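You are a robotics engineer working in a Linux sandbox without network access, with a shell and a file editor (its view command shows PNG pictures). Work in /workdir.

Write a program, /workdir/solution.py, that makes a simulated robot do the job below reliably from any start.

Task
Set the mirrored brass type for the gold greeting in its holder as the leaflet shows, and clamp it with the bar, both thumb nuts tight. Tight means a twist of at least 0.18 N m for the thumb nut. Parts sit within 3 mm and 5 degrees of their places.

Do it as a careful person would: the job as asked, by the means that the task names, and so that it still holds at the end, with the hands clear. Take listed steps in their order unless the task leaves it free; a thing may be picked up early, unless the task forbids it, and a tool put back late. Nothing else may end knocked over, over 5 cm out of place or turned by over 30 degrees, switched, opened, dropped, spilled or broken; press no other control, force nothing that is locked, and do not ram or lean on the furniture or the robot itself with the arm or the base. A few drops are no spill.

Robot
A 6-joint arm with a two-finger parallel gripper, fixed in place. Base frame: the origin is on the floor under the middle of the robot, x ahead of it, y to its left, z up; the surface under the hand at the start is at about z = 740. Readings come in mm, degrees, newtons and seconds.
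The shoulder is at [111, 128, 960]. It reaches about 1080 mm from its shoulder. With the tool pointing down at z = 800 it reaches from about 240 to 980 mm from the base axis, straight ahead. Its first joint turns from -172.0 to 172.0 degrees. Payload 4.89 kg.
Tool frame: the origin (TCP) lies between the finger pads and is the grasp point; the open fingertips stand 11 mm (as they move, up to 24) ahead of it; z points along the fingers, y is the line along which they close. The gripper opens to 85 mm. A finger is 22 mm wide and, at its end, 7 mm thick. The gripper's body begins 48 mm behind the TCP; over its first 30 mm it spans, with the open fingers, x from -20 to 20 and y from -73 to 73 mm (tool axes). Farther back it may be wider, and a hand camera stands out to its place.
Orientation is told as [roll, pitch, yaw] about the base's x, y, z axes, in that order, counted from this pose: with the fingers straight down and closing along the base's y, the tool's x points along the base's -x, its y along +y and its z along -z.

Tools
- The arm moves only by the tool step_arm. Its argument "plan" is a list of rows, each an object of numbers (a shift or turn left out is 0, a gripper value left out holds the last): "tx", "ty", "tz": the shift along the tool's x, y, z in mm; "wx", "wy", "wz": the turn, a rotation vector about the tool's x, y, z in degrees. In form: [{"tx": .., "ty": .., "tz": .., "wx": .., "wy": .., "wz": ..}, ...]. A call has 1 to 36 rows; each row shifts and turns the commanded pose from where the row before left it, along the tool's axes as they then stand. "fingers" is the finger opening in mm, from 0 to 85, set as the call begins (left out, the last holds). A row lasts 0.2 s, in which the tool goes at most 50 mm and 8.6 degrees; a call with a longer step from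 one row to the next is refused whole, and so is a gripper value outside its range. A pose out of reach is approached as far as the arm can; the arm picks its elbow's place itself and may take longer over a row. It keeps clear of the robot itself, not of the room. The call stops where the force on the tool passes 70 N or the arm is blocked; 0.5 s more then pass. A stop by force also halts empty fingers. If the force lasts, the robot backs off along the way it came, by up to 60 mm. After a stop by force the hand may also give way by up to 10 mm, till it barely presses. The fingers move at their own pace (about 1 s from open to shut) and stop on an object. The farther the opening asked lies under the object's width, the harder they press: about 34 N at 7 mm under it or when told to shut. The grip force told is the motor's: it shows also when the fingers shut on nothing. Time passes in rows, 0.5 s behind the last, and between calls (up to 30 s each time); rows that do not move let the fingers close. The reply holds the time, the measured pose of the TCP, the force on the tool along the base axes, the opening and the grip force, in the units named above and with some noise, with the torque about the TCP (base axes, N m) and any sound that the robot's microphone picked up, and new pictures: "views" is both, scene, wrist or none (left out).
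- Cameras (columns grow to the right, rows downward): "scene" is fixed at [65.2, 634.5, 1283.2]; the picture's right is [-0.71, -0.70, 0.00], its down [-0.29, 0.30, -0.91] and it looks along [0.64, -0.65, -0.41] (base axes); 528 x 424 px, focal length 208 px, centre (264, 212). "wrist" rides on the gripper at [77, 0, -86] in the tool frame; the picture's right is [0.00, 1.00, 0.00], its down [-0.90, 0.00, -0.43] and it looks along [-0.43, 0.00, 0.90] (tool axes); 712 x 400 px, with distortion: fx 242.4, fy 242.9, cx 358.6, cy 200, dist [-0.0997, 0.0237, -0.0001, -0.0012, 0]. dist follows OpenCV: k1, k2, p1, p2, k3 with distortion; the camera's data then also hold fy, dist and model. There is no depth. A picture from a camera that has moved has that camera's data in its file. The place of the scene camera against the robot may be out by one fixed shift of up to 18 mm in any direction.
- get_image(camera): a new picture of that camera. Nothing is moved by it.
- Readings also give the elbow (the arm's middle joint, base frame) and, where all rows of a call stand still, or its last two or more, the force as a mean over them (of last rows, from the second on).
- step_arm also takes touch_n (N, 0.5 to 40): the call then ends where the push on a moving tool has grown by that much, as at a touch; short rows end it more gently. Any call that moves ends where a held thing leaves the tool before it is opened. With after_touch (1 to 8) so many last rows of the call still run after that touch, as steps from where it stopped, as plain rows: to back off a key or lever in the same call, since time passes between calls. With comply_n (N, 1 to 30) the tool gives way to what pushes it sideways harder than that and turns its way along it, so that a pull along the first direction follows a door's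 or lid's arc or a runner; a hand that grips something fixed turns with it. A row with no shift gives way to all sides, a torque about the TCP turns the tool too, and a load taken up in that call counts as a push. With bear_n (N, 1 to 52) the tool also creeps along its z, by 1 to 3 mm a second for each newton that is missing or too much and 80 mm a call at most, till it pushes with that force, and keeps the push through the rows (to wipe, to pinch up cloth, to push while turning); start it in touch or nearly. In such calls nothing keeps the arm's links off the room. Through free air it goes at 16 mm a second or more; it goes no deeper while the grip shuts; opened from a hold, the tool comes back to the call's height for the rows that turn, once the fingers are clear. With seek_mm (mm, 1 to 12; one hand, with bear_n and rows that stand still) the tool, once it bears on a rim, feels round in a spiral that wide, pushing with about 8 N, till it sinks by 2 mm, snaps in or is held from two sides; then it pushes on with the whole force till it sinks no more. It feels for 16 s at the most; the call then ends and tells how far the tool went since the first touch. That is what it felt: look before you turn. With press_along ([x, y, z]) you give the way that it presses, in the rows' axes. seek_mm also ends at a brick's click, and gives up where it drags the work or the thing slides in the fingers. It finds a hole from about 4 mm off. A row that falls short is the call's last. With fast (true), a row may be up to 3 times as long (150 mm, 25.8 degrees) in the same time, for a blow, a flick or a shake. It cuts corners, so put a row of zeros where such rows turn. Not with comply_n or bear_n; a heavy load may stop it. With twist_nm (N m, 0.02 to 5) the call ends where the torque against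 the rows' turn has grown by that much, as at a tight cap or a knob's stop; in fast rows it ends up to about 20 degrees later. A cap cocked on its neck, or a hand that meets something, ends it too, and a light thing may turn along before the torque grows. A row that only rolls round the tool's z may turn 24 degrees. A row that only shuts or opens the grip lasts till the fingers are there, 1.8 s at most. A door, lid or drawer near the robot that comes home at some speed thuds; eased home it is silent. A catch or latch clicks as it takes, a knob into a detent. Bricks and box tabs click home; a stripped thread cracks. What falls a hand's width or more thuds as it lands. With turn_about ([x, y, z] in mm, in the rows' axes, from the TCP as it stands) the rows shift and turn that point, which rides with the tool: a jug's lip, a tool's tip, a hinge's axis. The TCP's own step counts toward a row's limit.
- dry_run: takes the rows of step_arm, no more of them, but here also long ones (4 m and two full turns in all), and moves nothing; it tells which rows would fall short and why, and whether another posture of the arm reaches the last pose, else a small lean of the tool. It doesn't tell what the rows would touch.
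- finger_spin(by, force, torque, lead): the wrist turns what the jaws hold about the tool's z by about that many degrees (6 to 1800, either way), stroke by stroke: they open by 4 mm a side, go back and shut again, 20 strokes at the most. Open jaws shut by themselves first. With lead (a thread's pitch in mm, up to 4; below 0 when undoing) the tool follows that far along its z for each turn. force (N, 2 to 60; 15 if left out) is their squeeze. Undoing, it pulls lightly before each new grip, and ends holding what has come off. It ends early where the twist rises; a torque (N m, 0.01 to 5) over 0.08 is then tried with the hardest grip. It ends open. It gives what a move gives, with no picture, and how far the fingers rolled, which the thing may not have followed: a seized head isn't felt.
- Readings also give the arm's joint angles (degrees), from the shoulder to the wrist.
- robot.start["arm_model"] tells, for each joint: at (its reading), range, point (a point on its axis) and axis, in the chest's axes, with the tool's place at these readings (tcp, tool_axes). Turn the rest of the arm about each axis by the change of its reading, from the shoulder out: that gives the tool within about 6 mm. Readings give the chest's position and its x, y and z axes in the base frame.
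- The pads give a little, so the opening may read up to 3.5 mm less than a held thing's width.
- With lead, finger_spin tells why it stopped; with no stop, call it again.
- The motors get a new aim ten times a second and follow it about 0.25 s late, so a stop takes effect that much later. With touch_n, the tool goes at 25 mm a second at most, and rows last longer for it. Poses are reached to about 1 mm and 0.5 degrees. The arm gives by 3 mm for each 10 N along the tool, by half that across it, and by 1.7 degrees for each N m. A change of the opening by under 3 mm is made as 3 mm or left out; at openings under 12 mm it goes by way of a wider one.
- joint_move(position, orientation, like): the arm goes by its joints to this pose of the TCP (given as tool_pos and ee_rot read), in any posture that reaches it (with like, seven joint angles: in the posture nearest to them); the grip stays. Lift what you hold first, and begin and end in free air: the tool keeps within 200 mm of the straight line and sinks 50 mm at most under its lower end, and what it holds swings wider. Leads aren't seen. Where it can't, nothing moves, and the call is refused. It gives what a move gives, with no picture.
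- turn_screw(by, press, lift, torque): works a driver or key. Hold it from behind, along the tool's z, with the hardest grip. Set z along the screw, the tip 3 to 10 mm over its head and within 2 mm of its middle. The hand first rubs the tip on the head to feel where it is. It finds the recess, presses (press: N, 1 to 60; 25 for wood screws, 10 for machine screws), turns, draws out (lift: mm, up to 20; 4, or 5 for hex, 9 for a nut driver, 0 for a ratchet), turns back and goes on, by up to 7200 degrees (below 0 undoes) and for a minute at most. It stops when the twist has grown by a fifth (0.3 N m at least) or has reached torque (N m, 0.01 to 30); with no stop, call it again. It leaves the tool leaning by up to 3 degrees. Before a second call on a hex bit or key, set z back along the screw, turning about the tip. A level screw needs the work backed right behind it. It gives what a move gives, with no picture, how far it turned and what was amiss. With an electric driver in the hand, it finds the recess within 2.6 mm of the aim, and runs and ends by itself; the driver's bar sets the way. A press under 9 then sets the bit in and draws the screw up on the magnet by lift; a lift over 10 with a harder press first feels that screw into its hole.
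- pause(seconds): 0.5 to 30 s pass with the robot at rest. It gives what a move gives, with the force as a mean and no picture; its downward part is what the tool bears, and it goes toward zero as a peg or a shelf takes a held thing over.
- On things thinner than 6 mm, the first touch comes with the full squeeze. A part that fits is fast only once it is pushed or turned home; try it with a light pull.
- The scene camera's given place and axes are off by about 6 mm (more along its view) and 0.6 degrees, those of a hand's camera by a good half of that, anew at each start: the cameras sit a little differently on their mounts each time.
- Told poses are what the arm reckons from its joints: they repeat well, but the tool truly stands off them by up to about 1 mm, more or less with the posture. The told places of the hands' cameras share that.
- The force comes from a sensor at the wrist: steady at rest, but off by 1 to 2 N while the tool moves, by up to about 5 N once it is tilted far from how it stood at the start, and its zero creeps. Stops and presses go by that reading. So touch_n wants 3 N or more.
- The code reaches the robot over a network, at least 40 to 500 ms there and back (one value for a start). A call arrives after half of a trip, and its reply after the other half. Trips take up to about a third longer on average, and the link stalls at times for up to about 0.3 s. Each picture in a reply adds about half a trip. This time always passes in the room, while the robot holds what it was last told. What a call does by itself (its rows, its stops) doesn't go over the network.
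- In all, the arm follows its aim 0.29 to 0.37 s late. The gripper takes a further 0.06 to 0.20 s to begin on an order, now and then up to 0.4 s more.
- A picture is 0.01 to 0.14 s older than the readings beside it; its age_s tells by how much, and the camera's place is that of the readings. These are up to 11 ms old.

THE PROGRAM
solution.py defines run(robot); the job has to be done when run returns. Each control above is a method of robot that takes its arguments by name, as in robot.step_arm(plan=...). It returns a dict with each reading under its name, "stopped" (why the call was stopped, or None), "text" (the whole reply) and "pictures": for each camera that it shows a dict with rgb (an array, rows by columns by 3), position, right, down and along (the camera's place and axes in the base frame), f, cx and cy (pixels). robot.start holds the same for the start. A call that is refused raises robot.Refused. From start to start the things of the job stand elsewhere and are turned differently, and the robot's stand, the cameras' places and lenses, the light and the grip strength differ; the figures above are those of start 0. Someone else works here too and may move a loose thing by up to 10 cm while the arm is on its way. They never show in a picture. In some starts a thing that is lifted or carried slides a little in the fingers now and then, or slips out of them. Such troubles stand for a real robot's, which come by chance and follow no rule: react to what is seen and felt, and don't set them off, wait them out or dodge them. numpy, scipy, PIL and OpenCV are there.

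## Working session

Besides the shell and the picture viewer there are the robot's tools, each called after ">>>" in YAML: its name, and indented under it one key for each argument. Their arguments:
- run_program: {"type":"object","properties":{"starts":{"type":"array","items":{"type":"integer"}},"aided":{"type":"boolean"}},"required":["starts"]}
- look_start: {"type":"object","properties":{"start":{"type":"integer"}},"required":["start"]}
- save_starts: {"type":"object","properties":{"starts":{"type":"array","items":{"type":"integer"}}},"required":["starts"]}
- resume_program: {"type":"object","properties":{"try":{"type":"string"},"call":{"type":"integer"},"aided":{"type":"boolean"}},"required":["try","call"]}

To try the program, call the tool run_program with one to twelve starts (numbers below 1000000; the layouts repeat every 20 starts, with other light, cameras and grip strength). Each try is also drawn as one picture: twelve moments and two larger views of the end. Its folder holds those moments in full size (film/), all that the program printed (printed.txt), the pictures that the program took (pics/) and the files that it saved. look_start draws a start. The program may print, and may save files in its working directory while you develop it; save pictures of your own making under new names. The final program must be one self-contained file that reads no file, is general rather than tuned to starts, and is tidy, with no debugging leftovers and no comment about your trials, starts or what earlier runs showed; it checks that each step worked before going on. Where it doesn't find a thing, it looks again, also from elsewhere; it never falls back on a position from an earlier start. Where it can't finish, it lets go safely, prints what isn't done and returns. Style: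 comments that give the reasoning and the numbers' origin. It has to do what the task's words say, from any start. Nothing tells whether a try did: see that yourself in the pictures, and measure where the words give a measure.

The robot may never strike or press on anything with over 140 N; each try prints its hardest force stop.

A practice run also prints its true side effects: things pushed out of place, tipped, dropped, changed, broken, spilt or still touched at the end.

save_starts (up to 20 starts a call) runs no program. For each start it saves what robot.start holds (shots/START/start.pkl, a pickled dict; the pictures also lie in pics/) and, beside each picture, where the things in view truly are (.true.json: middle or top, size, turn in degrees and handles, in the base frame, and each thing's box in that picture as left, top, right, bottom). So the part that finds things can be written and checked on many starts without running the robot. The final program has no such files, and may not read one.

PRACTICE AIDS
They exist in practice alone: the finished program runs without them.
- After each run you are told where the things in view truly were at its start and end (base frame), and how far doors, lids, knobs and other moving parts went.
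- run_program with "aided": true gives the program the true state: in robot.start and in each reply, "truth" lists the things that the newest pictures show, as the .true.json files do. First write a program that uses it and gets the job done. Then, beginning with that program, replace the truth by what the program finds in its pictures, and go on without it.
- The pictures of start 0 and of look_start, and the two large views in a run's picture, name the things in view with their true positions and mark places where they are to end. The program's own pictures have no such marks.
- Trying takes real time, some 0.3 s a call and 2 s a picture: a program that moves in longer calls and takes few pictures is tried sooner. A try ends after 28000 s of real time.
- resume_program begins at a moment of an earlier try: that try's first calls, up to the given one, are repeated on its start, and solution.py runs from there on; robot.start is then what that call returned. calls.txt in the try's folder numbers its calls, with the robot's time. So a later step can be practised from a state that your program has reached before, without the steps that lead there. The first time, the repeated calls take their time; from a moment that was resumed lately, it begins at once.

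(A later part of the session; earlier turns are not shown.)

```bash
cd /workdir/dev && cat p6*.py p7*.py
```

```text
# ---------------------------------------------------------------------------------------
# The bench as it is known, and moving about over it
# ---------------------------------------------------------------------------------------
BOARDS = ('tray', 'holder', 'rest board')
CRUISE = BENCH + 60                 # clears all that lies about: a block on the tray is 52 high


class Scene:
    """Where the things are believed to be, and the room that they leave to the arm."""

    def __init__(self, robot):
        self.arm = Arm(robot)
        self.poses = {}
        self.held = None            # the name of the thing in the fingers
        self.in_hand = None         # its pose in the tool frame
        self.done = []              # the things that are in their places on the holder

    def solids(self, *but):
        return [solid for name, pose in self.poses.items() if name not in but
                for solid in SHAPES[name].solids(pose)]

    def held_solids(self):
        return SHAPES[self.held].solids(self.arm.pose @ self.in_hand) if self.held else []

    def over(self, board, points):
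        """Whether any of the points lies over this board."""
        half = SHAPES[board].boxes[0][1, :2]
        return board in self.poses and np.any(np.all(np.abs(local(self.poses[board], points)[..., :2]) < half, -1))

    def ground(self, point):
        """Height of the board or the bench under a point."""
        return BENCH + max(SHAPES[board].boxes[0][1, 2] * self.over(board, point) for board in BOARDS)

    def distance(self, points, *but, extra=0.0):
        """How near the points come to the bench or to a thing, up to 20 mm."""
        room = min(20.0, np.min(points[:, 2] - BENCH - extra))
        middle = points.mean(axis=0)
        spread = np.linalg.norm(points - middle, axis=1).max() + np.max(extra)
        for pose, corners in self.solids(*but):
            if box_distance(middle, pose, corners) < spread + room:
                room = min(room, np.min(box_distance(points, pose, corners) - extra))
        return float(room)

    def room(self, tool, gap, *but):
        """The clearance of hand, camera and wrist at this pose; far below 0 if out of reach."""
        joints = self.arm.solve(tool)
        if joints is None:
            return -1000.0
        points, extra = hand_points(round(gap))
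        wrist = self.arm.forward(joints)[2][4:]             # its joints are 130 mm thick
        return min(self.distance(carry(tool, points), *but, extra=extra),
                   self.distance(wrist, *but, extra=75.0))

    def lowest(self, tool, gap):
        """Height of the lowest point of the hand and of what it holds."""
        points = [hand_points(round(gap))[0]]
        if self.held:
            points.append(SHAPES[self.held].corners(self.in_hand))
        return carry(tool, np.vstack(points))[:, 2].min()

    def aloft(self, tool, gap):
        """The pose raised to where all that the arm carries is at cruising height."""
        return raised(tool, max(0.0, CRUISE - self.lowest(tool, gap)))

    def go(self, *targets, **options):
        """A move that is not meant to touch anything."""
        stopped = self.arm.move(*targets, **options)
        if stopped:
            raise Setback(stopped)

    def travel(self, target, gap=None, **options):
        """Go to a pose in free air: straight if that way is clear, else in an arch."""
        arm = self.arm
        if gap is not None:
            options['fingers'] = float(gap)
        gap = max(arm.gap, gap or 0)
        start = self.aloft(arm.aim, gap)
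        ways = [[start, target]]
        for rise in (30, 80, 150):
            top = max(start[2, 3], target[2, 3]) + rise
            ways.append([raised(start, rise), raised(target, rise), target])
            middle = arm.line(start, target, 10)
            middle = middle[len(middle) // 2]
            inward = -unit(middle[:3, 3] * (1, 1, 0)) * rise
            ways.append([start, shifted(middle, inward + UP * (top - middle[2, 3])), target])

        def tightest(way):
            poses = [p for a, b in zip(way, way[1:]) for p in arm.line(a, b, 40)]
            return min(min(self.room(p, gap), self.lowest(p, gap) - CRUISE + 15) for p in poses)

        enough = min(8.0, self.room(start, gap), self.room(target, gap)) - 1
        way = next((w for w in ways if tightest(w) >= enough), None) or max(ways, key=tightest)
        self.go(*way[int(way[0][2, 3] < arm.aim[2, 3] + 1):], **options)

    def viewpoint(self, point, distance, turn=0.0, lean=0.0):
        """A pose from which the point lies mid-picture, above the fingers.

        At turn 0 the camera is on the robot's side of the hand; lean tips the fingers away
        from the robot. Both are changed as little as reach and room allow."""
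        outward = unit(point * (1, 1, 0))
        sight = CAMERA_AT + distance * spin((0, -18, 0)) @ UP
        changes = itertools.product((0, 15, -15, 30, -30, 50, -50, 80, -80), (0, 8, 16, 24, 32, 40, 50))
        for more_turn, more_lean in sorted(changes, key=lambda c: abs(c[0]) + 2 * c[1]):
            tool = tool_pose(point, bearing_of(point) + turn + more_turn,
                             np.cross(outward, UP) * (lean + more_lean))
            tool = self.aloft(tool @ frame(-sight), 85)
            if self.room(tool, 85) >= 15:
                return tool
        return None


# ---------------------------------------------------------------------------------------
# Looking for things
# ---------------------------------------------------------------------------------------
FAR, NEAR = 400.0, 200.0            # camera distances for an overview and for a close look


class Scout(Scene):
    """Finds the things with the wrist camera."""

    def __init__(self, robot):
        super().__init__(robot)
        self.first_pictures = robot.start['pictures']
        self.bench = None           # its colour in the wrist camera
        self.survey_views = []
        self.last_seen = {}         # the poses that things had before they went missing

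    def snap(self):
        view = self.arm.view()
        view.tones = Tones(view, bench_colour(view) if self.bench is None else self.bench)
        return view

    def look(self, point, distance, turn=0.0, lean=0.0):
        """Views of the point: one, or none if there is no place to see it from."""
        tool = self.viewpoint(np.asarray(point, float), distance, turn, lean)
        if tool is None:
            return []
        self.travel(tool, look=True)
        return [self.snap()]

    def screens(self):
        """The leaflet has brass type printed on it, which must not be taken for the real."""
        return SHAPES['leaflet'].solids(self.poses['leaflet']) if 'leaflet' in self.poses else []

    def glyphs(self, view, stand=POCKET_FLOOR):
        """The glyphs of blocks that stand about that high over the bench."""
        return find_glyphs(view, BENCH + stand + FACE, self.screens())

    def overviews(self, *first):
        """Overviews of the points given, then of more and more of the bench round the first."""
        grid = [carry(flat(0, 0, BENCH, bearing), (radius, 0, 0))
                for radius in (480, 780) for bearing in range(-60, 121, 20)]
        grid.sort(key=lambda p: np.linalg.norm(p - first[0]))
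        for point in [*first, *grid[:10]]:
            yield from self.look(point, FAR)

    # -- the survey at the start ----------------------------------------------------------

    def find_tray(self, *first):
        """The tray's pose follows from the glyphs that stand in their pockets."""
        for view in self.overviews(*first):
            glyphs = self.glyphs(view)
            pockets = np.array([(*POCKET[name], 0) for name in glyphs]).reshape(-1, 3)
            places = np.array([pose[:3, 3] for pose in glyphs.values()]).reshape(-1, 3) * (1, 1, 0)
            best = []
            for name, pose in glyphs.items():
                tray = flat(*pose[:2, 3], 0, yaw_of(pose)) @ flat(*-np.array(POCKET[name]), 0)
                agree = np.flatnonzero(np.linalg.norm(carry(tray, pockets) - places, axis=1) < 14)
                best = max(best, agree, key=len)
            if len(best) >= 5:
                a, b = (p[best] - p[best].mean(axis=0) for p in (pockets, places))
                tray = flat(0, 0, BENCH, np.degrees(np.arctan2(np.cross(a, b)[:, 2].sum(), np.sum(a * b))))
                tray = shifted(tray, (places[best] - carry(tray, pockets[best])).mean(axis=0) * (1, 1, 0))
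                self.poses = {'tray': tray}
                self.bench = bench_colour(view)
                self.note_blocks(view, {name: pose for name, pose in glyphs.items() if apart(pose, tray) < 150})
                return view
        raise GiveUp('the tray of type was not found')

    def calibrate(self):
        """Find how the camera sits on the hand: it is off its told place by up to 7 mm.

        Only the right mount keeps the glyphs in their pockets, at their known height, while
        the hand turns, leans, rises and sinks over the tray. True if such a mount was found."""
        tray = self.poses['tray']
        centre = carry(tray, UP * (POCKET_FLOOR + FACE))
        names = [n for n in WIDTH if n in self.poses and self.in_pocket(self.poses[n]) == POCKET[n]]
        pockets = np.array([(*POCKET[n], POCKET_FLOOR + FACE) for n in names])
        sightings = []
        for distance, turn, lean in ((230, 0, 22), (330, -95, 0), (220, -45, -15), (320, 45, -15), (210, 95, 0)):
            for view in self.look(centre, distance, turn, lean):
                glyphs = self.glyphs(view)
                seen = [n for n in names if n in glyphs]
                if seen:
                    pixels = np.array([view.project(carry(glyphs[n], UP * FACE)) for n in seen])
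                    sightings.append((view, [names.index(n) for n in seen], pixels))
        # How far off may be: the mount, the tray's pose, and each block in its pocket.
        slack = np.r_[[6] * 3, [1] * 3, 10, 10, 0.5, 3, [0.5] * 2 * len(names)]

        def misses(x):
            faces = carry(tray @ flat(*x[6:10]), pockets + np.c_[x[10:].reshape(-1, 2), np.zeros(len(names))])
            pixels = [(view.mounted(x[:6]).project(faces[which]) - seen).ravel() for view, which, seen in sightings]
            return np.concatenate([*pixels, 0.3 * x / slack])           # pixels scatter by 0.3

        if len(sightings) < 4:
            return False
        x = least_squares(misses, 0 * slack, loss='soft_l1', f_scale=0.4).x
        self.arm.mount = x[:6]
        return np.percentile(np.abs(misses(x)[:-len(x)]), 85) < 0.8

    def survey(self):
        views = [self.arm.view(), View(self.first_pictures['scene'])]
        tones = [Tones(view, bench_colour(view)) for view in views]
        guess, _ = find_rectangle(views, [t.brown for t in tones], [t.bench for t in tones],
                                  (350, 150, BENCH + TRAY_TOP), 800, (TRAY, TRAY), 8, 24)
        self.find_tray(guess[:3, 3])
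        for _ in range(3):
            calibrated = self.calibrate()
            views = [self.find_tray(self.poses['tray'][:3, 3])]
            if calibrated:
                break
        else:
            raise GiveUp('the camera could not be calibrated')
        # Type is set from the tray toward its +x side, so the rest is first looked for there.
        tray = self.poses['tray']
        places = self.overviews(carry(tray, (300, 0, 0)), carry(tray, (600, 0, 0)))
        for view in places:
            views.append(view)
            if len(views) >= 3 and self.find_boards(views):
                break
        else:
            raise GiveUp('the holder or the board with the bar was not found')
        leaflet, score = find_leaflet(views, self.poses['holder'][:3, 3], 550)
        if score > 0.35:
            self.poses['leaflet'] = leaflet
        self.survey_views = views
        for view in views:
            self.note_blocks(view, self.glyphs(view), *self.poses)
        # All are found before any is touched, so that the hand knows what to keep clear of.
        for name in ('bar', *NUTS, *ROWS[0][1], *ROWS[1][1]):
            if name not in self.poses:
                self.last_seen[name] = self.poses['tray' if name in WIDTH else 'rest board']
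                self.search(name, views)

    def find_boards(self, views, names=('holder', 'rest board')):
        """The two grey plates, told apart by their size. True if those named were found."""
        found = {}
        for name in names:
            length, width, thick = SHAPES[name].boxes[0][1] * (2, 2, 1)
            centre = np.mean([v.tool[:3, 3] for v in views], axis=0) * (1, 1, 0) + UP * (BENCH + thick)
            # The other plate is much like it, and so is blanked out where it is known.
            others = self.solids(name, *WIDTH, 'bar', *NUTS) + [s for n, p in found.items() for s in SHAPES[n].solids(p)]
            grey = [v.tones.grey * (1 - painted(outlines(v, others), v.tones.grey.shape)) for v in views]
            pose, score = find_rectangle(views, grey, [v.tones.bench for v in views],
                                         centre, 250 + 90 * len(views), (length, width))
            pose, share = fit(SHAPES[name], raised(pose, -thick), views, (8, 8, 0, 0, 0, 4), (7, 5, 3, 2, 1.5))
            if score < 0.45 or share < 0.3:
                return False
            found[name] = pose
        if 'rest board' in found:
            def wood(pose):
                points = carry(pose, [[(x, y, 19) for x in (-52, -8) for y in (-70, 70)]])
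                return top_view(views, [v.tones.brown for v in views], points, 0.0).mean()

            found['rest board'] = max((found['rest board'] @ flat(0, 0, 0, a) for a in (0, 180)), key=wood)
        self.poses.update(found)
        return True

    def follow_holder(self, view):
        """Bring the holder's pose up to date from a close view, and with it all that is set in it.
        False if it had to be searched for, which takes the hand elsewhere."""
        before = self.poses['holder']
        solids = self.solids('holder') + self.held_solids()
        pose, share = best_fit(SHAPES['holder'], [before], [view], (5, 5, 1.5, 0, 0, 2), solids)
        pose = flat(*pose[:2, 3], BENCH, yaw_of(pose))
        if share < 0.5:
            views = []
            for view in self.overviews(before[:3, 3]):
                views.append(view)
                if self.find_boards(views, ['holder']):
                    break
            else:
                raise GiveUp('the holder was not found again')
            pose = nearest_turn(self.poses['holder'], before, 2)
        self.poses['holder'] = pose
        for name in self.done:
            self.poses[name] = pose @ between(before, self.poses[name])
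        return share >= 0.5

    # -- loose parts ----------------------------------------------------------------------

    def in_pocket(self, pose):
        """The middle of the pocket in which a block at this pose stands, or None."""
        for place in POCKET.values():
            if np.linalg.norm(local(self.poses['tray'], pose[:3, 3])[:2] - place) < 8:
                return place
        return None

    def stood(self, pose, view):
        """A block's pose as one view gives it, set down along the line of sight."""
        pixel = view.project(carry(pose, UP * FACE))
        z = BENCH + POCKET_FLOOR
        for _ in range(2):
            pose = flat(*view.on_level(pixel, z + FACE)[:2], z, yaw_of(pose))
            z = BENCH + POCKET_FLOOR if self.in_pocket(pose) else self.ground(pose[:3, 3])
        return flat(*view.on_level(pixel, z + FACE)[:2], z, yaw_of(pose))

    def as_before(self, name, pose, ways):
        """Of the turns at which a block looks alike, the one that it had, or has in the tray."""
        return nearest_turn(pose, {**self.last_seen, **self.poses}.get(name, self.poses['tray']), ways)

    def note_blocks(self, view, glyphs, *but):
        """Take note of the blocks that are new, or are clearly not where they were."""
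        for name in glyphs.keys() - {self.held, *self.done, *but}:
            pose = self.as_before(name, self.stood(glyphs[name], view), ALIKE.get(name, 1))
            if self.in_pocket(pose) and abs(yaw_of(between(self.poses['tray'], pose))) < 20:
                pose = flat(*pose[:3, 3], yaw_of(self.poses['tray']))
            # A half hidden glyph may pass for another, so a place that is taken stays so.
            if all(apart(pose, known) > 10 for other, known in self.poses.items() if other in WIDTH):
                self.poses[name] = pose

    def hiding(self, name):
        """The solids that hide a thing's edges. Those of the bar are also lost against the
        dark faces of the set type, as if a box stood over that."""
        over_type = (self.poses['holder'], box(2 * CHANNEL_END, 2 * CHANNEL_SIDE, (0, 70)))
        return self.solids(name) + [over_type] * (name == 'bar' and bool(self.done))

    def mistaken(self, name, pose, views):
        """Whether the glyph at this pose reads as another's in more of the views than as this
        block's. Edges alone do not tell: all those of the L are in the E too."""
        if name not in WIDTH:
            return False
        read = [other for view in views for other, found in self.glyphs(view, pose[2, 3] - BENCH).items()
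                if np.linalg.norm(found[:3, 3] - pose[:3, 3]) < 8]
        return 2 * read.count(name) < len(read)

    def confirm(self, name, view):
        """Refine a thing's pose in a close view; False if it is not there."""
        pose = self.poses[name]
        # One view cannot tell the height of the bar, and need not for what lies flat.
        slack = 4 * sliding(pose) if tilt_of(pose) < 0.1 or name == 'bar' else (2, 2, 2, 2, 2, 2)
        # The star looks the same at each fifth of a turn, and the O much the same at any
        # turn, so there the block has to tell.
        turns = {'star': (0, 72, -72, 144, -144), 'O': (0, 6, -6, 12, -12)}.get(name, (0,))
        starts = [pose @ flat(0, 0, 0, turn) for turn in turns]
        pose, share = best_fit(SHAPES[name], starts, [view], slack, self.hiding(name))
        # In a shadow, or dark on dark, half the edges may not show; then the colour has to bear
        # the rest out. The dark face round a glyph takes up to half of a block's votes.
        total, cast = covered([view], [self.votes(name, view)], SHAPES[name].solids(pose))
        coloured = total > (0.1 if name in WIDTH else 0.7) * cast
        fits = share > 0.55 or (share > 0.3 and coloured and apart(pose, self.poses[name]) < 2.5)
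        if fits and not self.mistaken(name, pose, [view]):
            self.poses[name] = pose
            return True
        # What a search has found again in the same place is there, however badly it shows from here.
        return name in self.last_seen and apart(self.last_seen[name], self.poses[name]) < 2

    def lose(self, name):
        self.last_seen[name] = self.poses.pop(name)
        self.done = [other for other in self.done if other != name]

    def votes(self, name, view):
        """Where the view shows the thing's material, leaving out the known things made of the like."""
        if name == 'bar':
            return unexplained(view, view.tones.dark, self.solids(name, *BOARDS, 'leaflet'))
        rests = SHAPES['rest board'].solids(self.poses['rest board'])[1:]
        return unexplained(view, view.tones.brass, self.solids(name, *BOARDS, 'leaflet', 'bar') + rests)

    def likely_spots(self, name, view):
        """Places in an overview where the thing may be, the likeliest first."""
        near = self.last_seen[name][:3, 3]
        if name == 'bar':
            pose, score = find_bar([view], near, 350)
            return [pose[:3, 3]] * (score > 0.3)
        glyphs = self.glyphs(view)
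        self.note_blocks(view, glyphs, name)
        mask = cv2.morphologyEx(np.uint8(self.votes(name, view) > 0), cv2.MORPH_OPEN, np.ones((3, 3)))
        spots = [spot for spot, _ in blobs(view, mask, BENCH + 18, 200, 3500 if name in WIDTH else 1600)
                 if np.linalg.norm(spot - near) < 400 and view.sees(spot[None], self.screens())[0]]
        spots.sort(key=lambda spot: np.linalg.norm(spot - near))
        return [carry(self.stood(glyphs[name], view), UP * 16)] + spots if name in glyphs else spots

    def examine(self, name, spot):
        """Look at a spot from three sides. True if the thing is there, whichever way up."""
        shape = SHAPES[name]
        views = [view for turn in (-100, 0, 100) for view in self.look(spot, NEAR + shape.radius, turn)]
        if len(views) < 2:
            return False
        votes = [self.votes(name, view) for view in views]
        if name == 'bar':
            level = find_bar(views, spot, 80)[0]
            starts = [level @ frame((0, 0, z), spin((0, pitch, 0)) @ spin((roll, 0, 0)))
                      for z in range(-18, 31, 6) for pitch in range(-12, 13, 4) for roll in (0, 90)]
        else:
            middle = find_middle(views, votes, spot, shape.radius / 2)
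            turns = all_ways_up(range(0, 181, 30), range(0, 180, 20)) if name in WIDTH else all_ways_up(range(0, 91, 15), [0])
            starts = [frame(middle, turn) for turn in turns]
        # A block that shows its glyph is best started from that, at each turn at which it looks alike.
        ways = ALIKE.get(name, 1)
        stands = []
        if name in WIDTH:
            stands += [self.stood(glyphs[name], view) for view in views if name in (glyphs := self.glyphs(view))]
            stands += [glyphs[name] for view in views if name in (glyphs := self.glyphs(view, TYPE_TOP))]
        guesses = [pose @ flat(0, 0, 0, 360 * way / ways) for pose in stands for way in range(ways)]
        starts = [start @ frame(-shape.middle) for start in starts]
        pose, share, vote = find_pose(shape, views, votes, starts, guesses, self.hiding(name))
        if name == 'bar':
            # Its outline says little of how it is rolled, but it rests either flat or on edge.
            along, across = pose[:3, 0], unit(np.cross(UP, pose[:3, 0]))
            lying = frame(carry(pose, shape.middle), np.c_[along, across, np.cross(along, across)])
            guesses = [raised(lying, z) @ frame(turn=(roll, 0, 0)) @ frame(-shape.middle)
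                       for z in (-4, 0, 4) for roll in (0, 90)]
            pose, share = best_fit(shape, guesses, views, (4, 4, 4, 0, 3, 3), self.hiding(name))
        # The dark face round a glyph votes against its block, and a sheen against any thing,
        # so the better the edges agree, the less is asked of the colour.
        least_vote = (0.0 if name in WIDTH else 0.5) - 0.3 * (share > 0.7)
        if share < (0.35 if vote > 0.85 else 0.5) or vote < least_vote or self.mistaken(name, pose, views):
            return False
        # Bar and nuts look the same either way up; a nut is taken to lie much as it last did.
        if name not in WIDTH and pose[:3, 2] @ (UP + 2 * (name in NUTS) * self.last_seen[name][:3, 2]) < 0:
            pose = shape.turned_over(pose)
        if name in TWO_WAY:
            pose = self.as_before(name, pose, 2)
        # Most things lie flat on a known height; where that fits as well, it is the surer.
        righting = swing(pose[:3, :3] @ (sliding(pose)[3:] * np.sign(pose[2, :3])), UP)
        middle = carry(pose, shape.middle)
        level = min((shape.laid(spin(righting) @ pose[:3, :3], middle * (1, 1, 0) + UP * (BENCH + z))
                     for z in (0, POCKET_FLOOR, REST_BOARD[2], TRAY_TOP, REST_TOP, TYPE_TOP)),
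                    key=lambda p: np.linalg.norm(carry(p, shape.middle) - middle))
        level, level_share = fit(shape, level, views, 3 * sliding(level), solids=self.hiding(name))
        self.poses[name] = level if np.linalg.norm(righting) < 12 and level_share > share - 0.04 else pose
        return True

    def search(self, name, views=()):
        """Find a thing: in the views at hand, then in overviews round where it was last."""
        tried = []
        more_views = self.overviews(self.last_seen[name][:3, 3], self.poses['holder'][:3, 3])
        for view in itertools.chain(views[::-1], more_views):
            for spot in self.likely_spots(name, view)[:3]:
                if sum(np.linalg.norm(spot - other) < 25 for other in tried) < 2 and len(tried) < 14:
                    tried.append(spot)
                    if self.examine(name, spot):
                        return
        raise GiveUp(f'the {name} was not found')

    def free_spots(self, name):
        """Three points for a thing amid bare bench, in easy reach and not far from the holder."""
        step, holder = 10.0, self.poses['holder'][:3, 3]
        points = level_grid(holder, 500, step)
        bare = top_view(self.survey_views, [v.tones.bench for v in self.survey_views], points, 0.0)
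        room = step * cv2.distanceTransform(np.uint8(cv2.medianBlur(bare, 3) > 0.5), cv2.DIST_L2, 5)
        for solid in self.solids(name):
            room = np.minimum(room, box_distance(points, *solid))
        awkward = np.maximum(np.abs(np.hypot(points[..., 0], points[..., 1]) - 620) - 130, 0)
        score = np.minimum(room, 150) - 0.1 * np.linalg.norm(points - holder, axis=-1) - awkward
        spots = []
        for _ in range(3):
            spots.append(points.reshape(-1, 3)[score.argmax()])
            score[(np.linalg.norm(points - spots[-1], axis=-1) < 120) | (room < 50)] -= 1000
        return spots
```

```bash
cd /workdir/dev && cat p8*.py
```

```text
# ---------------------------------------------------------------------------------------
# Picking things up and putting them down
# ---------------------------------------------------------------------------------------
class Grip:
    """A way to hold a thing: the tool's pose in the thing's axes, and the width gripped.

    The fingers close along the y of the axes given and point along their -z, pitched by so
    many degrees. Their ends lie that far past the centre and aside of it."""

    def __init__(self, centre, axes, width, pitch=0, past=0, aside=0):
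        turn = spin(axes) @ spin((0, pitch, 0)) @ FINGERS_DOWN
        self.pose = frame(centre, turn) @ frame((aside, 0, past - tip_ahead(width)))
        self.width = width
        self.hold = 1.0             # how much of the contact needed for a firm hold it has


def setting_grips(name):
    """Grips from above with which the thing can be set in its place, the best first."""
    if name in WIDTH:
        # The fingertips stay 5 mm over the holder's walls, and the 22 mm wide fingers keep
        # 2.5 mm back from the side that will lie against the block before.
        x = min(0.0, WIDTH[name] / 2 - 13.5)
        return [Grip((x, 0, 14), (0, 0, yaw), HEAD) for yaw in (180, 0)]
    if name in NUTS:
        return [Grip((0, 0, 2.5), (0, 0, yaw), 2 * NUT_RADIUS) for yaw in range(0, 360, 15)]
    # Held by an end, the bar's 2.7 N would turn it in a weak grip. Between the type there is
    # no room for fingers, so they take only its upper half, which lets it just reach the studs.
    # 20 mm off its middle, the camera sees an end of it.
    return [Grip((side * x, 0, BAR[2] / 2), (0, 0, 90 + 90 * side), BAR[1]) for x in (20, -20) for side in (1, -1)]


@functools.cache
def shifting_grips(name):
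    """Grips from all round, for moving a thing that cannot be taken by a setting grip."""
    # Pairs of faces: their middle, their axes, how far apart they are, and their size.
    if name in WIDTH:
        faces = [((0, 0, 19), (0, 0, yaw), HEAD, (WIDTH[name], NECK - SHOULDER)) for yaw in (0, 180)]
        faces += [((0, 0, 15), (0, 0, yaw), WIDTH[name], (HEAD, NECK)) for yaw in (90, -90)]
        faces += [((0, 0, 16), (roll, 0, 0), FACE, (WIDTH[name] - 6, HEAD - 6)) for roll in (90, -90)]
    elif name in NUTS:
        faces = [((0, 0, 6), (0, 0, yaw), 2 * NUT_RADIUS, (4, NUT_HEIGHT)) for yaw in range(0, 360, 20)]
        faces += [((0, 0, 6), (roll, 0, 0), NUT_HEIGHT, (20, 20)) for roll in (90, -90)]
    else:
        faces = [((x, 0, 5), (0, 0, yaw), BAR[1], (22, BAR[2])) for x in (0, 30, -30) for yaw in (0, 180)]
        faces += [((x, 0, 5), (roll, 0, 0), BAR[2], (22, BAR[1])) for x in (0, 30, -30) for roll in (90, -90)]
    grips = []
    for centre, axes, width, (across, high) in faces:
        spots = level_grid((0, 0, 0), 4, 1).reshape(-1, 3)[:, (0, 2, 1)] * (across / 9, 0, high / 9)
        spots = carry(frame(centre, axes), spots)
        for pitch, past, aside in itertools.product(range(0, 360, 10), (9, 6, 3, 0, -3), (0, -5, 5)):
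            grip = Grip(centre, axes, width, pitch, past, aside)
            x, _, z = local(grip.pose, spots).T
            # The outermost 1.5 mm of a pad may miss; 220 mm^2, or most of a small face, is firm.
            share = np.mean((np.abs(x) < 9.5) & (z < tip_ahead(width) - 1.5))
            grip.hold = min(1.0, share / min(0.7, 220 / (across * high)))
            grips += [grip] * int(grip.hold > 0.25)
    return grips


def ways_up(name):
    """The directions in a thing that may be up when it is put down: first the wanted ones, then
    those that lead there. Bar and nuts fall flat from a slant; turning over goes by way of a side."""
    if name in WIDTH:
        return [(0, 0, 1)], [(1, 0, 0), (-1, 0, 0), (0, 1, 0), (0, -1, 0)]
    if name in NUTS:
        return [(0, 0, 1)], *([(*side, z) for side in circle(1, 36)] for z in (1.2, 0))
    return [(0, 0, 1), (1e-6, 0, -1)], [(0, y, z) for y in (1, -1) for z in (1.2, -1.2)]


def lean_of(tool):
    return 180.0 - tilt_of(tool)


def backed(tool, distance):
    return tool @ frame((0, 0, -distance))


class Handler(Scout):
    """Takes things wherever and however they lie."""

    HOVER = 50.0                    # how far back from a grip the last picture is taken
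    MAX_LEAN = 62.0                 # beyond that the hand's body nears the bench

    def __init__(self, robot):
        super().__init__(robot)
        self.grip = None

    def opening(self, name, grip):
        """The widest opening with which the grip can be reached, or None if there is no room."""
        tool = self.poses[name] @ grip.pose
        if lean_of(tool) > self.MAX_LEAN or self.room(tool, grip.width + 4) < 0.8:
            return None
        for gap in grip.width + np.array([16, 11, 7, 5]):
            way = [tool, backed(tool, 12), backed(tool, 25), self.aloft(backed(tool, self.HOVER), gap),
                   raised(tool, 60)]
            if all(self.room(pose, gap) > 0.8 for pose in way[:-1]) and self.arm.solve(way[-1]) is not None:
                return gap
        return None

    def resting_tool(self, name, in_hand, width, spots, ups):
        """The tool's pose for resting the thing on one of the spots with one of these directions up.
        Where a finger would meet the bench first, the thing is left a little way to fall."""
        for up, fall, spot in itertools.product(ups, (0, 4, 12), spots):
            turn = spin(swing(unit(np.array(up, float)), UP))
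            tools = [SHAPES[name].laid(spin((0, 0, yaw)) @ turn, spot + UP * fall) @ np.linalg.inv(in_hand)
                     for yaw in range(0, 360, 30)]
            if lean_of(tools[0]) > self.MAX_LEAN or (fall > 4 and name in WIDTH):
                continue
            # Best with the fingers pointing away from the robot, or the camera on its side.
            outward = unit(spot * (1, 1, 0))
            for tool in sorted(tools, key=lambda t: outward @ (t[:3, 0] - 4 * t[:3, 2]))[:8]:
                if all(self.room(t, width + 12, name) > 1 for t in (tool, backed(tool, 40), raised(tool, 60))):
                    return tool
        return None

    def choose_grip(self, name):
        """A grip, the opening for it, and whether the thing can be set in place with it."""
        pose = self.poses[name]
        grips = setting_grips(name)
        if name not in WIDTH:
            # The camera is best on the robot's side, away from the leaflet.
            grips.sort(key=lambda g: unit(pose[:3, 3]) @ (pose @ g.pose)[:3, 0] + 2 * (g.pose[0, 0] * g.pose[0, 3] < -10))
        direct = next(((grip, gap, True) for grip in grips if (gap := self.opening(name, grip))), None)
        # The shallow grip for setting the bar may well miss one that lies at a slant.
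        if direct and (name != 'bar' or tilt_of(pose) < 3):
            return direct
        spots = self.free_spots(name)
        # Failing all else, a slight hold will do to bring it out into the open as it lies.
        for ups, hold in [(ups, 0.45) for ups in ways_up(name)] + [([pose[2, :3]], 0.0)]:
            def strain(grip):
                """Much lean now or when putting down, a slight hold, or a hand that has to roll."""
                tool = pose @ grip.pose
                after = np.degrees(np.arccos(min(1.0, np.max(unit(np.array(ups, float)) @ -grip.pose[:3, 2]))))
                lean = max(lean_of(tool), after)
                return lean + 50 * (1 - grip.hold) + 60 * abs(tool[2, 1]) if lean < self.MAX_LEAN else np.inf

            for grip in sorted((g for g in shifting_grips(name) if g.hold > hold and strain(g) < np.inf), key=strain):
                if gap := self.opening(name, grip):
                    if self.resting_tool(name, np.linalg.inv(grip.pose), grip.width, spots, ups) is not None:
                        return grip, gap, False
        if direct:
            return direct
        # A thing that was only seen from afar is looked at closely before it is pressed on.
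        if name in self.last_seen:
            self.slide_out(name)
        else:
            self.lose(name)
        raise Setback(f'there was no room to grip the {name}')

    def slide_out(self, name):
        """Press the shut fingertips on a thing that is hemmed in, and slide it to where it has room."""
        shape, pose = SHAPES[name], self.poses[name]
        points = carry(pose, np.vstack([skin(corners, 5) for corners in shape.boxes]))
        middle, top = carry(pose, shape.middle), points[:, 2].max()
        gripped = np.linalg.norm(points - middle, axis=1) < 35
        walls = [(p, corners) for p, corners in self.solids(name)
                 if carry(p, corner_points(corners))[:, 2].max() > points[:, 2].min() + 3]

        def rooms(shift):
            return np.min([box_distance(points + shift, *wall) for wall in walls], axis=0)

        # It may brush past what it touches now, and wants 16 mm round it for a finger.
        best, slide, brush = -np.inf, np.zeros(3), min(rooms(0).min(), 0.0) - 1.0
        for way in np.c_[circle(1, 72), np.zeros(72)]:
            for length in range(10, 180, 10):
                room = rooms(length * way)
                if room.min() < brush:
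                    break
                if (gain := min(room[gripped].min(), 16) - 0.04 * length) > best:
                    best, slide = gain, length * way
        tools = [tool_pose((*middle[:2], top + tip_ahead(0)), yaw_of(pose) + yaw) for yaw in range(0, 360, 15)]
        tool = max(tools, key=lambda t: min(8, *(self.room(shifted(t, s * slide), 0, name) for s in (0, 0.5, 1)))
                   + abs(t[:3, 0] @ pose[:3, 0]))
        self.lose(name)
        self.travel(self.aloft(raised(tool, 20), 0), 0)
        self.go(raised(tool, 8), step_mm=15)
        if self.arm.feel(raised(tool, middle[2] - top), 5, 1.5):
            # The pads grip better than the bench; 2 mm more make the push about 10 N.
            self.go(raised(self.arm.aim, -2), free=False)
            self.arm.feel(shifted(self.arm.aim, slide), 14, 4)
            self.last_seen[name] = shifted(pose, slide)

    def holding(self):
        """The pads give up to 3.5 mm; empty, the fingers shut right up."""
        return self.held is not None and -4.5 < self.arm.gap - self.grip.width < 3

    def check_hold(self):
        if not self.holding():
            raise Setback(f'the {self.held} is not in the fingers')

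    def pick(self, name):
        """Lift the thing. True if it is held by a setting grip."""
        if name not in self.poses:
            self.search(name)
        for _ in range(3):
            grip, gap, for_setting = self.choose_grip(name)
            before = self.poses[name]
            hover = backed(before @ grip.pose, self.HOVER)
            self.travel(self.aloft(hover, gap), gap, look=True)
            view = self.snap()
            if name in WIDTH:
                self.note_blocks(view, self.glyphs(view), name)
            if not self.confirm(name, view):
                self.lose(name)
                raise Setback(f'the {name} is not where it was')
            tool = self.poses[name] @ grip.pose
            change = between(before @ grip.pose, tool)
            if np.linalg.norm(change[:3, 3]) < 8 and abs(yaw_of(change)) < 10 and (gap := self.opening(name, grip)):
                break
        else:
            raise Setback(f'the {name} does not stay put')
        self.go(backed(tool, 35), backed(tool, 22), fingers=float(gap))
        touched = self.arm.feel(tool, 6, 4)
        short = between(self.arm.pose, tool)[2, 3]
        if touched and short > 2:
            self.lose(name)
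            self.go(backed(tool, 35))
            raise Setback(f'the fingers met something on the way to the {name}')
        # The arm lands within a millimetre or so, which a shallow grip cannot spare.
        if not touched and short > 0.8:
            self.arm.feel(backed(self.arm.aim, -short), 6, 1)
        self.arm.set_fingers(0)
        self.held, self.grip, self.in_hand = name, grip, between(self.arm.pose, self.poses.pop(name))
        # The pads draw the thing to the middle between them.
        self.in_hand[1, 3] = np.linalg.inv(grip.pose)[1, 3]
        self.check_hold()
        self.go(raised(self.arm.aim, 12), step_mm=6)
        self.go(self.aloft(self.arm.aim, grip.width), step_mm=15)
        self.check_hold()
        return for_setting

    def let_go(self, more, back):
        """Open by so much more than the grip, and draw back out of the way."""
        self.check_hold()
        name, self.held = self.held, None
        self.poses[name] = self.arm.pose @ self.in_hand
        self.arm.set_fingers(self.grip.width + more)
        self.go(backed(self.arm.aim, back), step_mm=15, look=True)

    def put_down(self):
        """Rest what is held on bare bench, upright if the grip allows."""
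        name, width = self.held, self.grip.width
        spots = self.free_spots(name)
        tool = self.resting_tool(name, self.in_hand, width, spots, sum(ways_up(name), []))
        if tool is None:
            tool = tool_pose(spots[0], bearing_of(spots[0]))
            tool = raised(tool, BENCH - self.lowest(tool, width))
        self.travel(self.aloft(tool, width), step_mm=20)
        self.go(raised(tool, 20), step_mm=15)
        self.arm.feel(raised(tool, -12), 5, 3)
        self.let_go(12, 40)
        self.lose(name)

    def take(self, name):
        """End with the thing held by a setting grip, shifting it first where need be."""
        for _ in range(4):
            if self.held == name or self.pick(name):
                return
            self.put_down()
        raise Setback(f'the {name} could not be stood upright')

    def recover(self):
        """After a setback: rise clear, and note if the thing in the fingers has gone."""
        arm = self.arm
        arm.run([arm.aim] * 2, free=False)
        if self.held and not self.holding():
            self.last_seen[self.held] = arm.pose @ self.in_hand
            self.held = None
            # Fingers that shut on the wrong thing, or at a slant, must not lift it.
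            if arm.gap > 3:
                arm.set_fingers(min(arm.gap + 10, 85))
        self.go(self.aloft(raised(arm.aim, 10), arm.gap), step_mm=15)
```

```bash
cd /workdir/dev && cat p9*.py
```

```text
# ---------------------------------------------------------------------------------------
# The job
# ---------------------------------------------------------------------------------------
def block_places():
    """Each block's pose on the holder. The rows are 130 mm long in channels of 131."""
    places = {}
    for side, names in ROWS:
        edge = CHANNEL_END
        for name in names:
            places[name] = flat(edge - WIDTH[name] / 2, side * ROW_Y, PLATE[2])
            edge -= WIDTH[name]
    return places


PLACES = {**block_places(), 'bar': flat(0, 0, COLLAR_TOP),
          **{name: flat(side * STUD_X, 0, COLLAR_TOP + BAR[2]) for name, side in zip(NUTS, (1, -1))}}
THREAD = 6.0                        # a nut put on its stud rests this far above the bar
NUT_GAP = 38.0
TIGHTENING = NUTS[::-1] * 2         # each nut works on the other through the bar: in turn, twice
TWIST, LEAST_TWIST = 0.26, 0.2      # N m: over the 0.18 asked, and gentle for an M6 thread


class Job(Handler):
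    """The leaflet's steps. Each ends with a check, and raises Setback if that fails."""

    def __init__(self, robot):
        super().__init__(robot)
        self.screwed = set()        # the nuts that have been turned onto their threads
        self.tight = []             # the nuts in the order in which they came tight

    def on_holder(self):
        """The pose of the held thing in the holder's axes."""
        return between(self.poses['holder'], self.arm.pose @ self.in_hand)

    def above(self, place):
        """How far the held thing is above its place."""
        return self.on_holder()[2, 3] - place[2, 3]

    def tool_for(self, place):
        return self.poses['holder'] @ place @ np.linalg.inv(self.in_hand)

    def hover(self, place, height, slack):
        """Bring the held thing to a height over its place, and measure it and the holder in
        one picture, so that the camera's own errors cancel. Returns the tool's pose for the place.

        A thing that slides in the fingers mostly sinks; slack is how far off it may be besides.
        What sits so that the fingers would not go into the holder is put down to be taken anew."""
        name = self.held
        for _ in range(3):
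            planned = self.tool_for(place)
            self.travel(raised(planned, height), step_mm=20, look=True)
            self.check_hold()
            view, believed = self.snap(), self.arm.pose @ self.in_hand
            solids = [(believed, box(170, 60, 80))] * (name == 'bar')       # its ends alone show well
            pose, share = best_fit(SHAPES[name], [believed], [view], slack, solids)
            for sunk in (4, 8, 12):
                other = best_fit(SHAPES[name], [raised(believed, -sunk)], [view], slack, solids)
                pose, share = other if other[1] > share + 0.08 else (pose, share)
            if share > 0.55:
                self.in_hand = between(self.arm.pose, pose)
            if not self.follow_holder(view):
                continue
            tool = self.tool_for(place)
            askew = tilt_of(self.grip.pose @ self.in_hand) > 8 or self.room(tool, self.grip.width + 4) < 0.3
            if share <= 0.55 or askew:
                self.put_down()
                raise Setback(f'the {name} sat askew in the fingers')
            if apart(tool, planned) < 12:
                return tool
        raise Setback('the holder does not stay put')

    def lower(self, tool, place, within):
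        """Feel the held thing down into its place. Where it stays on a rim, rub it round there."""
        arm = self.arm
        arm.feel(raised(tool, -3), 6, 1.5)
        self.check_hold()
        if self.above(place) > within:
            arm.run([arm.aim] * 6, free=False, bear_n=10, seek_mm=2.5)
            arm.forget_aim()
            self.check_hold()
        if self.above(place) > within:
            raise Setback(f'the {self.held} stops {self.above(place):.0f} mm above its place')

    def view_holder(self):
        """Views of the whole holder from its two long sides, which together show heights well."""
        middle = carry(self.poses['holder'], UP * COLLAR_TOP)
        turn = (yaw_of(self.poses['holder']) - bearing_of(middle)) % 180
        views = [view for side in (-90, 90) for view in self.look(middle, 230, wrap(turn + side))]
        if not views:
            raise Setback('there is no room to look at the holder')
        return views

    def sits(self, name, place, views):
        """Whether the views show the thing in its place, inside the 3 mm and 5 degrees allowed."""
        wanted, solids = self.poses['holder'] @ place, self.solids(name) + self.held_solids()
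        shape, slack = SHAPES[name], (2, 1, 2, 3, 3, 2)
        # Dark edges do not show among the dark faces of the type. So a block is judged by its
        # glyph alone, which any tilt would shift, and the bar by its ends.
        if name in WIDTH:
            shape, slack = block_shape(name, False), (2, 2, 2, 0, 0, 2)
        elif name == 'bar':
            solids.append((wanted, box(2 * CHANNEL_END, 60, 80)))
        pose, share = best_fit(shape, [wanted], views, slack, solids)
        miss = between(wanted, pose)
        return share > (0.65 if name in WIDTH else 0.5) and np.linalg.norm(miss[:3, 3]) < 2.8 and tilt_of(miss) < 4.5

    def inspect(self, name, place, views):
        """Check a thing that was just let go, and count it as done."""
        self.follow_holder(views[-1])
        if not self.sits(name, place, views):
            self.lose(name)
            raise Setback(f'the {name} does not sit in its place')
        self.poses[name] = self.poses['holder'] @ place
        self.done.append(name)

    def review(self):
        """See that the type set so far still stands, since what falls on it may shift it.
        A block that has shifted is to be set anew, and so are those after it in its row."""
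        views = self.view_holder()
        self.follow_holder(views[-1])
        for _, names in ROWS:
            for name in [n for n in names if n in self.done]:
                face = carry(self.poses[name], [UP * FACE])
                clear = [view for view in views if view.sees(face, self.solids(name) + self.held_solids())[0]]
                if clear and not self.sits(name, PLACES[name], clear):
                    self.done = [n for n in self.done if n not in names[names.index(name):]]
                    self.lose(name)

    def find_missing(self):
        for name in PLACES:
            if name not in self.poses and name != self.held:
                self.search(name)

    def make_way(self, name):
        """Take off the holder what lies there before its turn, the last first."""
        for other in reversed(PLACES):
            if other in self.poses.keys() - {name, *self.done} and self.over('holder', SHAPES[other].corners(self.poses[other])):
                if self.held:
                    self.put_down()
                    self.find_missing()
                self.pick(other)
                self.put_down()
                self.find_missing()

    def set_block(self, name, attempt):
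        arm, place = self.arm, PLACES[name]
        self.take(name)
        tool = self.hover(place, 48, (1.5, 2, 3, 1, 5, 3))
        along = self.poses['holder'][:3, 0]
        # It comes down 2 mm off the block before it and is then pushed up to that, with 4 N
        # or a little more: the arm gives 1 mm to that, and the holder stays put.
        aside, pressed = shifted(tool, -2 * along), shifted(tool, 2.5 * along)
        push = 4.0 + min(attempt, 2)
        self.go(raised(aside, 36))
        if arm.feel(raised(aside, 11.5), 6, 4) and self.above(place) > 14:
            raise Setback(f'the {name} met something above its place')
        if name in (ROWS[0][1][-1], ROWS[1][1][-1]):
            # The last of a row has 1 mm to spare, so it is pushed up while over the end wall.
            arm.feel(raised(pressed, 11.5), push, 0.7)
            self.lower(raised(arm.aim, -11.5), place, 2.5)
        else:
            self.lower(aside, place, 2.5)
            self.go(raised(arm.aim, 3), free=False)
            arm.feel(raised(pressed, arm.aim[2, 3] - tool[2, 3]), push, 0.7)
            arm.feel(raised(arm.aim, -4), 4, 1.0)
        self.let_go(7, 48)
        self.inspect(name, place, [self.snap()])

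    def line_up(self, tool, height):
        """Come to a height over a pose so that the bar's holes are within 0.7 mm of it, and
        return what to aim at for that. The arm lands up to 1 mm and 0.5 degrees off and
        sticks on small steps, so it aims off by what it missed and comes anew from afar."""
        aim, detour = tool, flat(3, 3, -8, 2)
        for _ in range(4):
            self.go(raised(aim, height) @ detour, raised(aim, height), step_mm=15, free=False)
            miss = between(raised(tool, height), self.arm.pose)
            if np.linalg.norm(miss[:2, 3]) + STUD_X * abs(miss[1, 0]) < 0.7:
                break
            aim = aim @ np.linalg.inv(flat(*0.8 * miss[:2, 3], 0, 0.8 * yaw_of(miss)))
        return aim

    def ease_bar_down(self):
        """A bar that missed a stud stays on top of it. Each end that is still up is gripped
        between the type and the stud, and rubbed round there till it sinks."""
        arm, gap = self.arm, BAR[1] + 16
        for side in (1, -1):
            tools = [self.poses['holder'] @ Grip((side * 85, 0, STUD_TOP + 2), (0, 0, yaw), BAR[1]).pose
                     for yaw in (0, 180)]
            tool = max(tools, key=lambda t: self.room(t, gap, 'bar'))
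            self.travel(raised(tool, 25), gap)
            if not arm.feel(tool, 6, 4):
                arm.set_fingers(0)
                if arm.gap > BAR[1] - 4.5:
                    arm.run([arm.aim] * 6, free=False, bear_n=8, seek_mm=2.5)
                    arm.forget_aim()
                arm.set_fingers(gap)
            self.go(raised(tool, 25), step_mm=15)

    def fit_bar(self, name):
        """Start the bar on the studs, and let it slide down them between the rows."""
        self.take(name)
        # Either way round will do; the hand turns the less.
        place = nearest_turn(PLACES[name], self.on_holder(), 2)
        started = raised(place, STUD_TOP - COLLAR_TOP - 1)
        tool = self.hover(started, 30, (1, 0.3, 2, 0, 3, 0.2))
        self.lower(self.line_up(tool, 10), started, 2.0)
        self.let_go(10, 40)
        views = self.view_holder()
        if not self.sits(name, place, views):
            self.ease_bar_down()
            views = self.view_holder()
        self.inspect(name, place, views)

    def nut_place(self, name):
        """A nut's place, turned so that the hand has the most room for its right-angle strokes."""
        place = PLACES[name]
        outward = unit(carry(self.poses['holder'], place[:3, 3]) * (1, 1, 0))

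        def ease(yaw):
            tools = [self.tool_for(place @ flat(0, 0, 20, yaw + more)) for more in (0, -90, -45, 45, 90)]
            return min(15, *(self.room(tool, 40, name) for tool in tools)) - 3 * outward @ tools[0][:3, 0]

        return place @ flat(0, 0, 0, max(range(0, 360, 20), key=ease))

    def reach_nut(self, name):
        """Put the open fingers round a nut that is on its stud. Returns its place and height over it."""
        self.in_hand = np.linalg.inv(setting_grips(name)[0].pose)
        place = self.nut_place(name)
        for _ in range(3):
            self.travel(raised(self.tool_for(place), 50), NUT_GAP, look=True)
            view = self.snap()
            if self.follow_holder(view):
                break
        wanted = self.poses['holder'] @ place
        pose, share = max((fit(SHAPES[name], raised(wanted, z), [view], (0.4, 0.4, 3, 0, 0, 0), solids=self.solids(name))
                           for z in (0, 5)), key=lambda result: result[1])
        if share < 0.5:
            self.lose(name)
            raise Setback(f'the {name} is not on its stud')
        height = max(0.0, pose[2, 3] - wanted[2, 3])
        self.go(raised(self.tool_for(place), height + 14))
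        if self.arm.feel(raised(self.tool_for(place), height), 6, 3) and self.above(place) > height + 2:
            raise Setback(f'the fingers met something on the way to the {name}')
        return place, height

    def run_nut_down(self, name):
        """Screw a nut down till it all but touches. The bar lies on the type, so a nut
        tightened alone would lever its other end up."""
        arm, stud = self.arm, self.poses['holder'] @ PLACES[name]
        if name in self.poses and apart(self.poses[name], stud) < 2.5 and tilt_of(self.poses[name]) < 8:
            place, height = self.reach_nut(name)
            # The thread takes a nut one way up only; the other way up, it drops onto the bar.
            if height < THREAD / 2 and name not in self.screwed:
                self.poses[name] = SHAPES[name].turned_over(self.poses['holder'] @ place)
                raise Setback(f'the {name} has to be turned over')
        else:
            self.take(name)
            place = self.nut_place(name)
            tool = self.hover(place, 35, (1.5, 2, 3, 3, 3, 0))
            self.go(raised(tool, THREAD + 9))
            self.lower(raised(tool, THREAD - 2), place, THREAD + 2.6)
            if self.above(place) < THREAD - 2:
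                self.let_go(12, 30)
                self.poses[name] = stud
                raise Setback(f'the {name} went down past the start of the thread')
            height, self.held = THREAD, None
            self.in_hand[2, 3] = self.grip.pose[2, 3]       # as it is gripped from the first turn on
        self.poses[name] = self.poses['holder'] @ place
        self.screwed.add(name)
        # One turn takes up the thread. A call lasts a minute at most, which is nearly three.
        for most in (1.0, 2.5, 2.5, 2.5):
            if height < 0.5:
                break
            turns = min(most, (height - 0.3) / PITCH)
            arm.read(arm.robot.finger_spin(by=360.0 * turns, lead=PITCH, torque=LEAST_TWIST, force=20))
            arm.forget_aim()
            height -= PITCH * abs(arm.reply['fingers rolled']) / 360
            if arm.reply['stopped']:
                break
            # The arm may stick on steps as small as the lead, so it is set to the nut's height anew.
            self.go(raised(self.tool_for(place), height + 8), raised(self.tool_for(place), height), free=False)
        self.go(raised(arm.aim, 55), step_mm=15, look=True)
        self.inspect(name, place, [self.snap()])

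    def tighten_nut(self, name):
        """Right-angle strokes at full squeeze, till the wrist feels the nut stand up to the twist.

        The pads slip at about 0.012 N m for each newton of squeeze, so a weak grip never gets
        to the full twist. It takes the nut as far as it can, and is then held to the least."""
        arm = self.arm
        self.reach_nut(name)
        start = arm.aim @ flat(0, 0, 0, -45)
        for twist in [TWIST] * 5 + [LEAST_TWIST] * 3:
            self.go(start)
            arm.set_fingers(0)
            # Slowly, since the stop comes a third of a second late.
            stopped = arm.run([start @ flat(0, 0, 0, a) for a in range(3, 91, 3)], free=False, twist_nm=twist)
            arm.set_fingers(NUT_GAP)
            if stopped:
                break
        self.go(raised(arm.aim, 55), step_mm=15)
        if 'torque grew' not in (stopped or ''):
            raise Setback(f'the {name} did not come tight: {stopped or "it still turns"}')
        self.tight.append(name)

    def next_step(self, attempt):
        """Do the first of the leaflet's steps that is still open."""
        if self.held and attempt % 3 == 2:      # twice in vain with one grip: take it anew
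            self.put_down()
        self.find_missing()
        if self.done and 'bar' not in self.done and (attempt or len(self.done) == len(block_places())):
            self.review()
            self.find_missing()
        name = next((name for name in PLACES if name not in self.done), None)
        if name is None:
            return self.tighten_nut(TIGHTENING[len(self.tight)])
        self.tight.clear()
        if self.held not in (None, name):
            self.put_down()
            self.find_missing()
        self.make_way(name)
        if name in WIDTH:
            return self.set_block(name, attempt)
        return self.run_nut_down(name) if name in NUTS else self.fit_bar(name)

    def persist(self, step):
        """Go at a step till it works out, ten times at the most."""
        for attempt in range(10):
            try:
                if attempt:
                    self.recover()
                return step(attempt)
            except (Setback, self.arm.robot.Refused) as setback:
                print(f'Setback: {setback}')
        raise GiveUp('the same step failed ten times')

    def check_all(self, attempt):
        """A last look; what is clearly seen to be amiss no longer counts as done."""
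        self.review()
        views = self.view_holder()
        for name in ('bar', *NUTS):
            if not self.sits(name, between(self.poses['holder'], self.poses[name]), views):
                self.done.remove(name)

    def carry_out(self):
        self.persist(lambda attempt: self.survey())
        for _ in range(3 * (len(PLACES) + len(TIGHTENING))):
            self.persist(self.next_step)
            if len(self.tight) == len(TIGHTENING):
                return self.persist(self.check_all)
        raise GiveUp('the type does not stay in its place')

    def stand_clear(self, attempt):
        if self.held:
            self.put_down()
        self.go(raised(self.arm.aim, max(0.0, BENCH + 220 - self.arm.aim[2, 3])))


def run(robot):
    job = Job(robot)
    try:
        job.carry_out()
    except Exception as reason:         # whatever it is, the hand still has to let go and stand clear
        print(f'Cannot go on: {reason}')
    try:
        job.persist(job.stand_clear)
    except GiveUp as reason:
        print(f'The hand could not be brought clear: {reason}')
    left = [f'{name} not in place' for name in PLACES if name not in job.done]
    left += [f'{name} not tight' for name in NUTS if name not in job.tight]
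    print(f'Not done: {", ".join(left)}' if left else 'The type is set and clamped, both nuts tight.')
```

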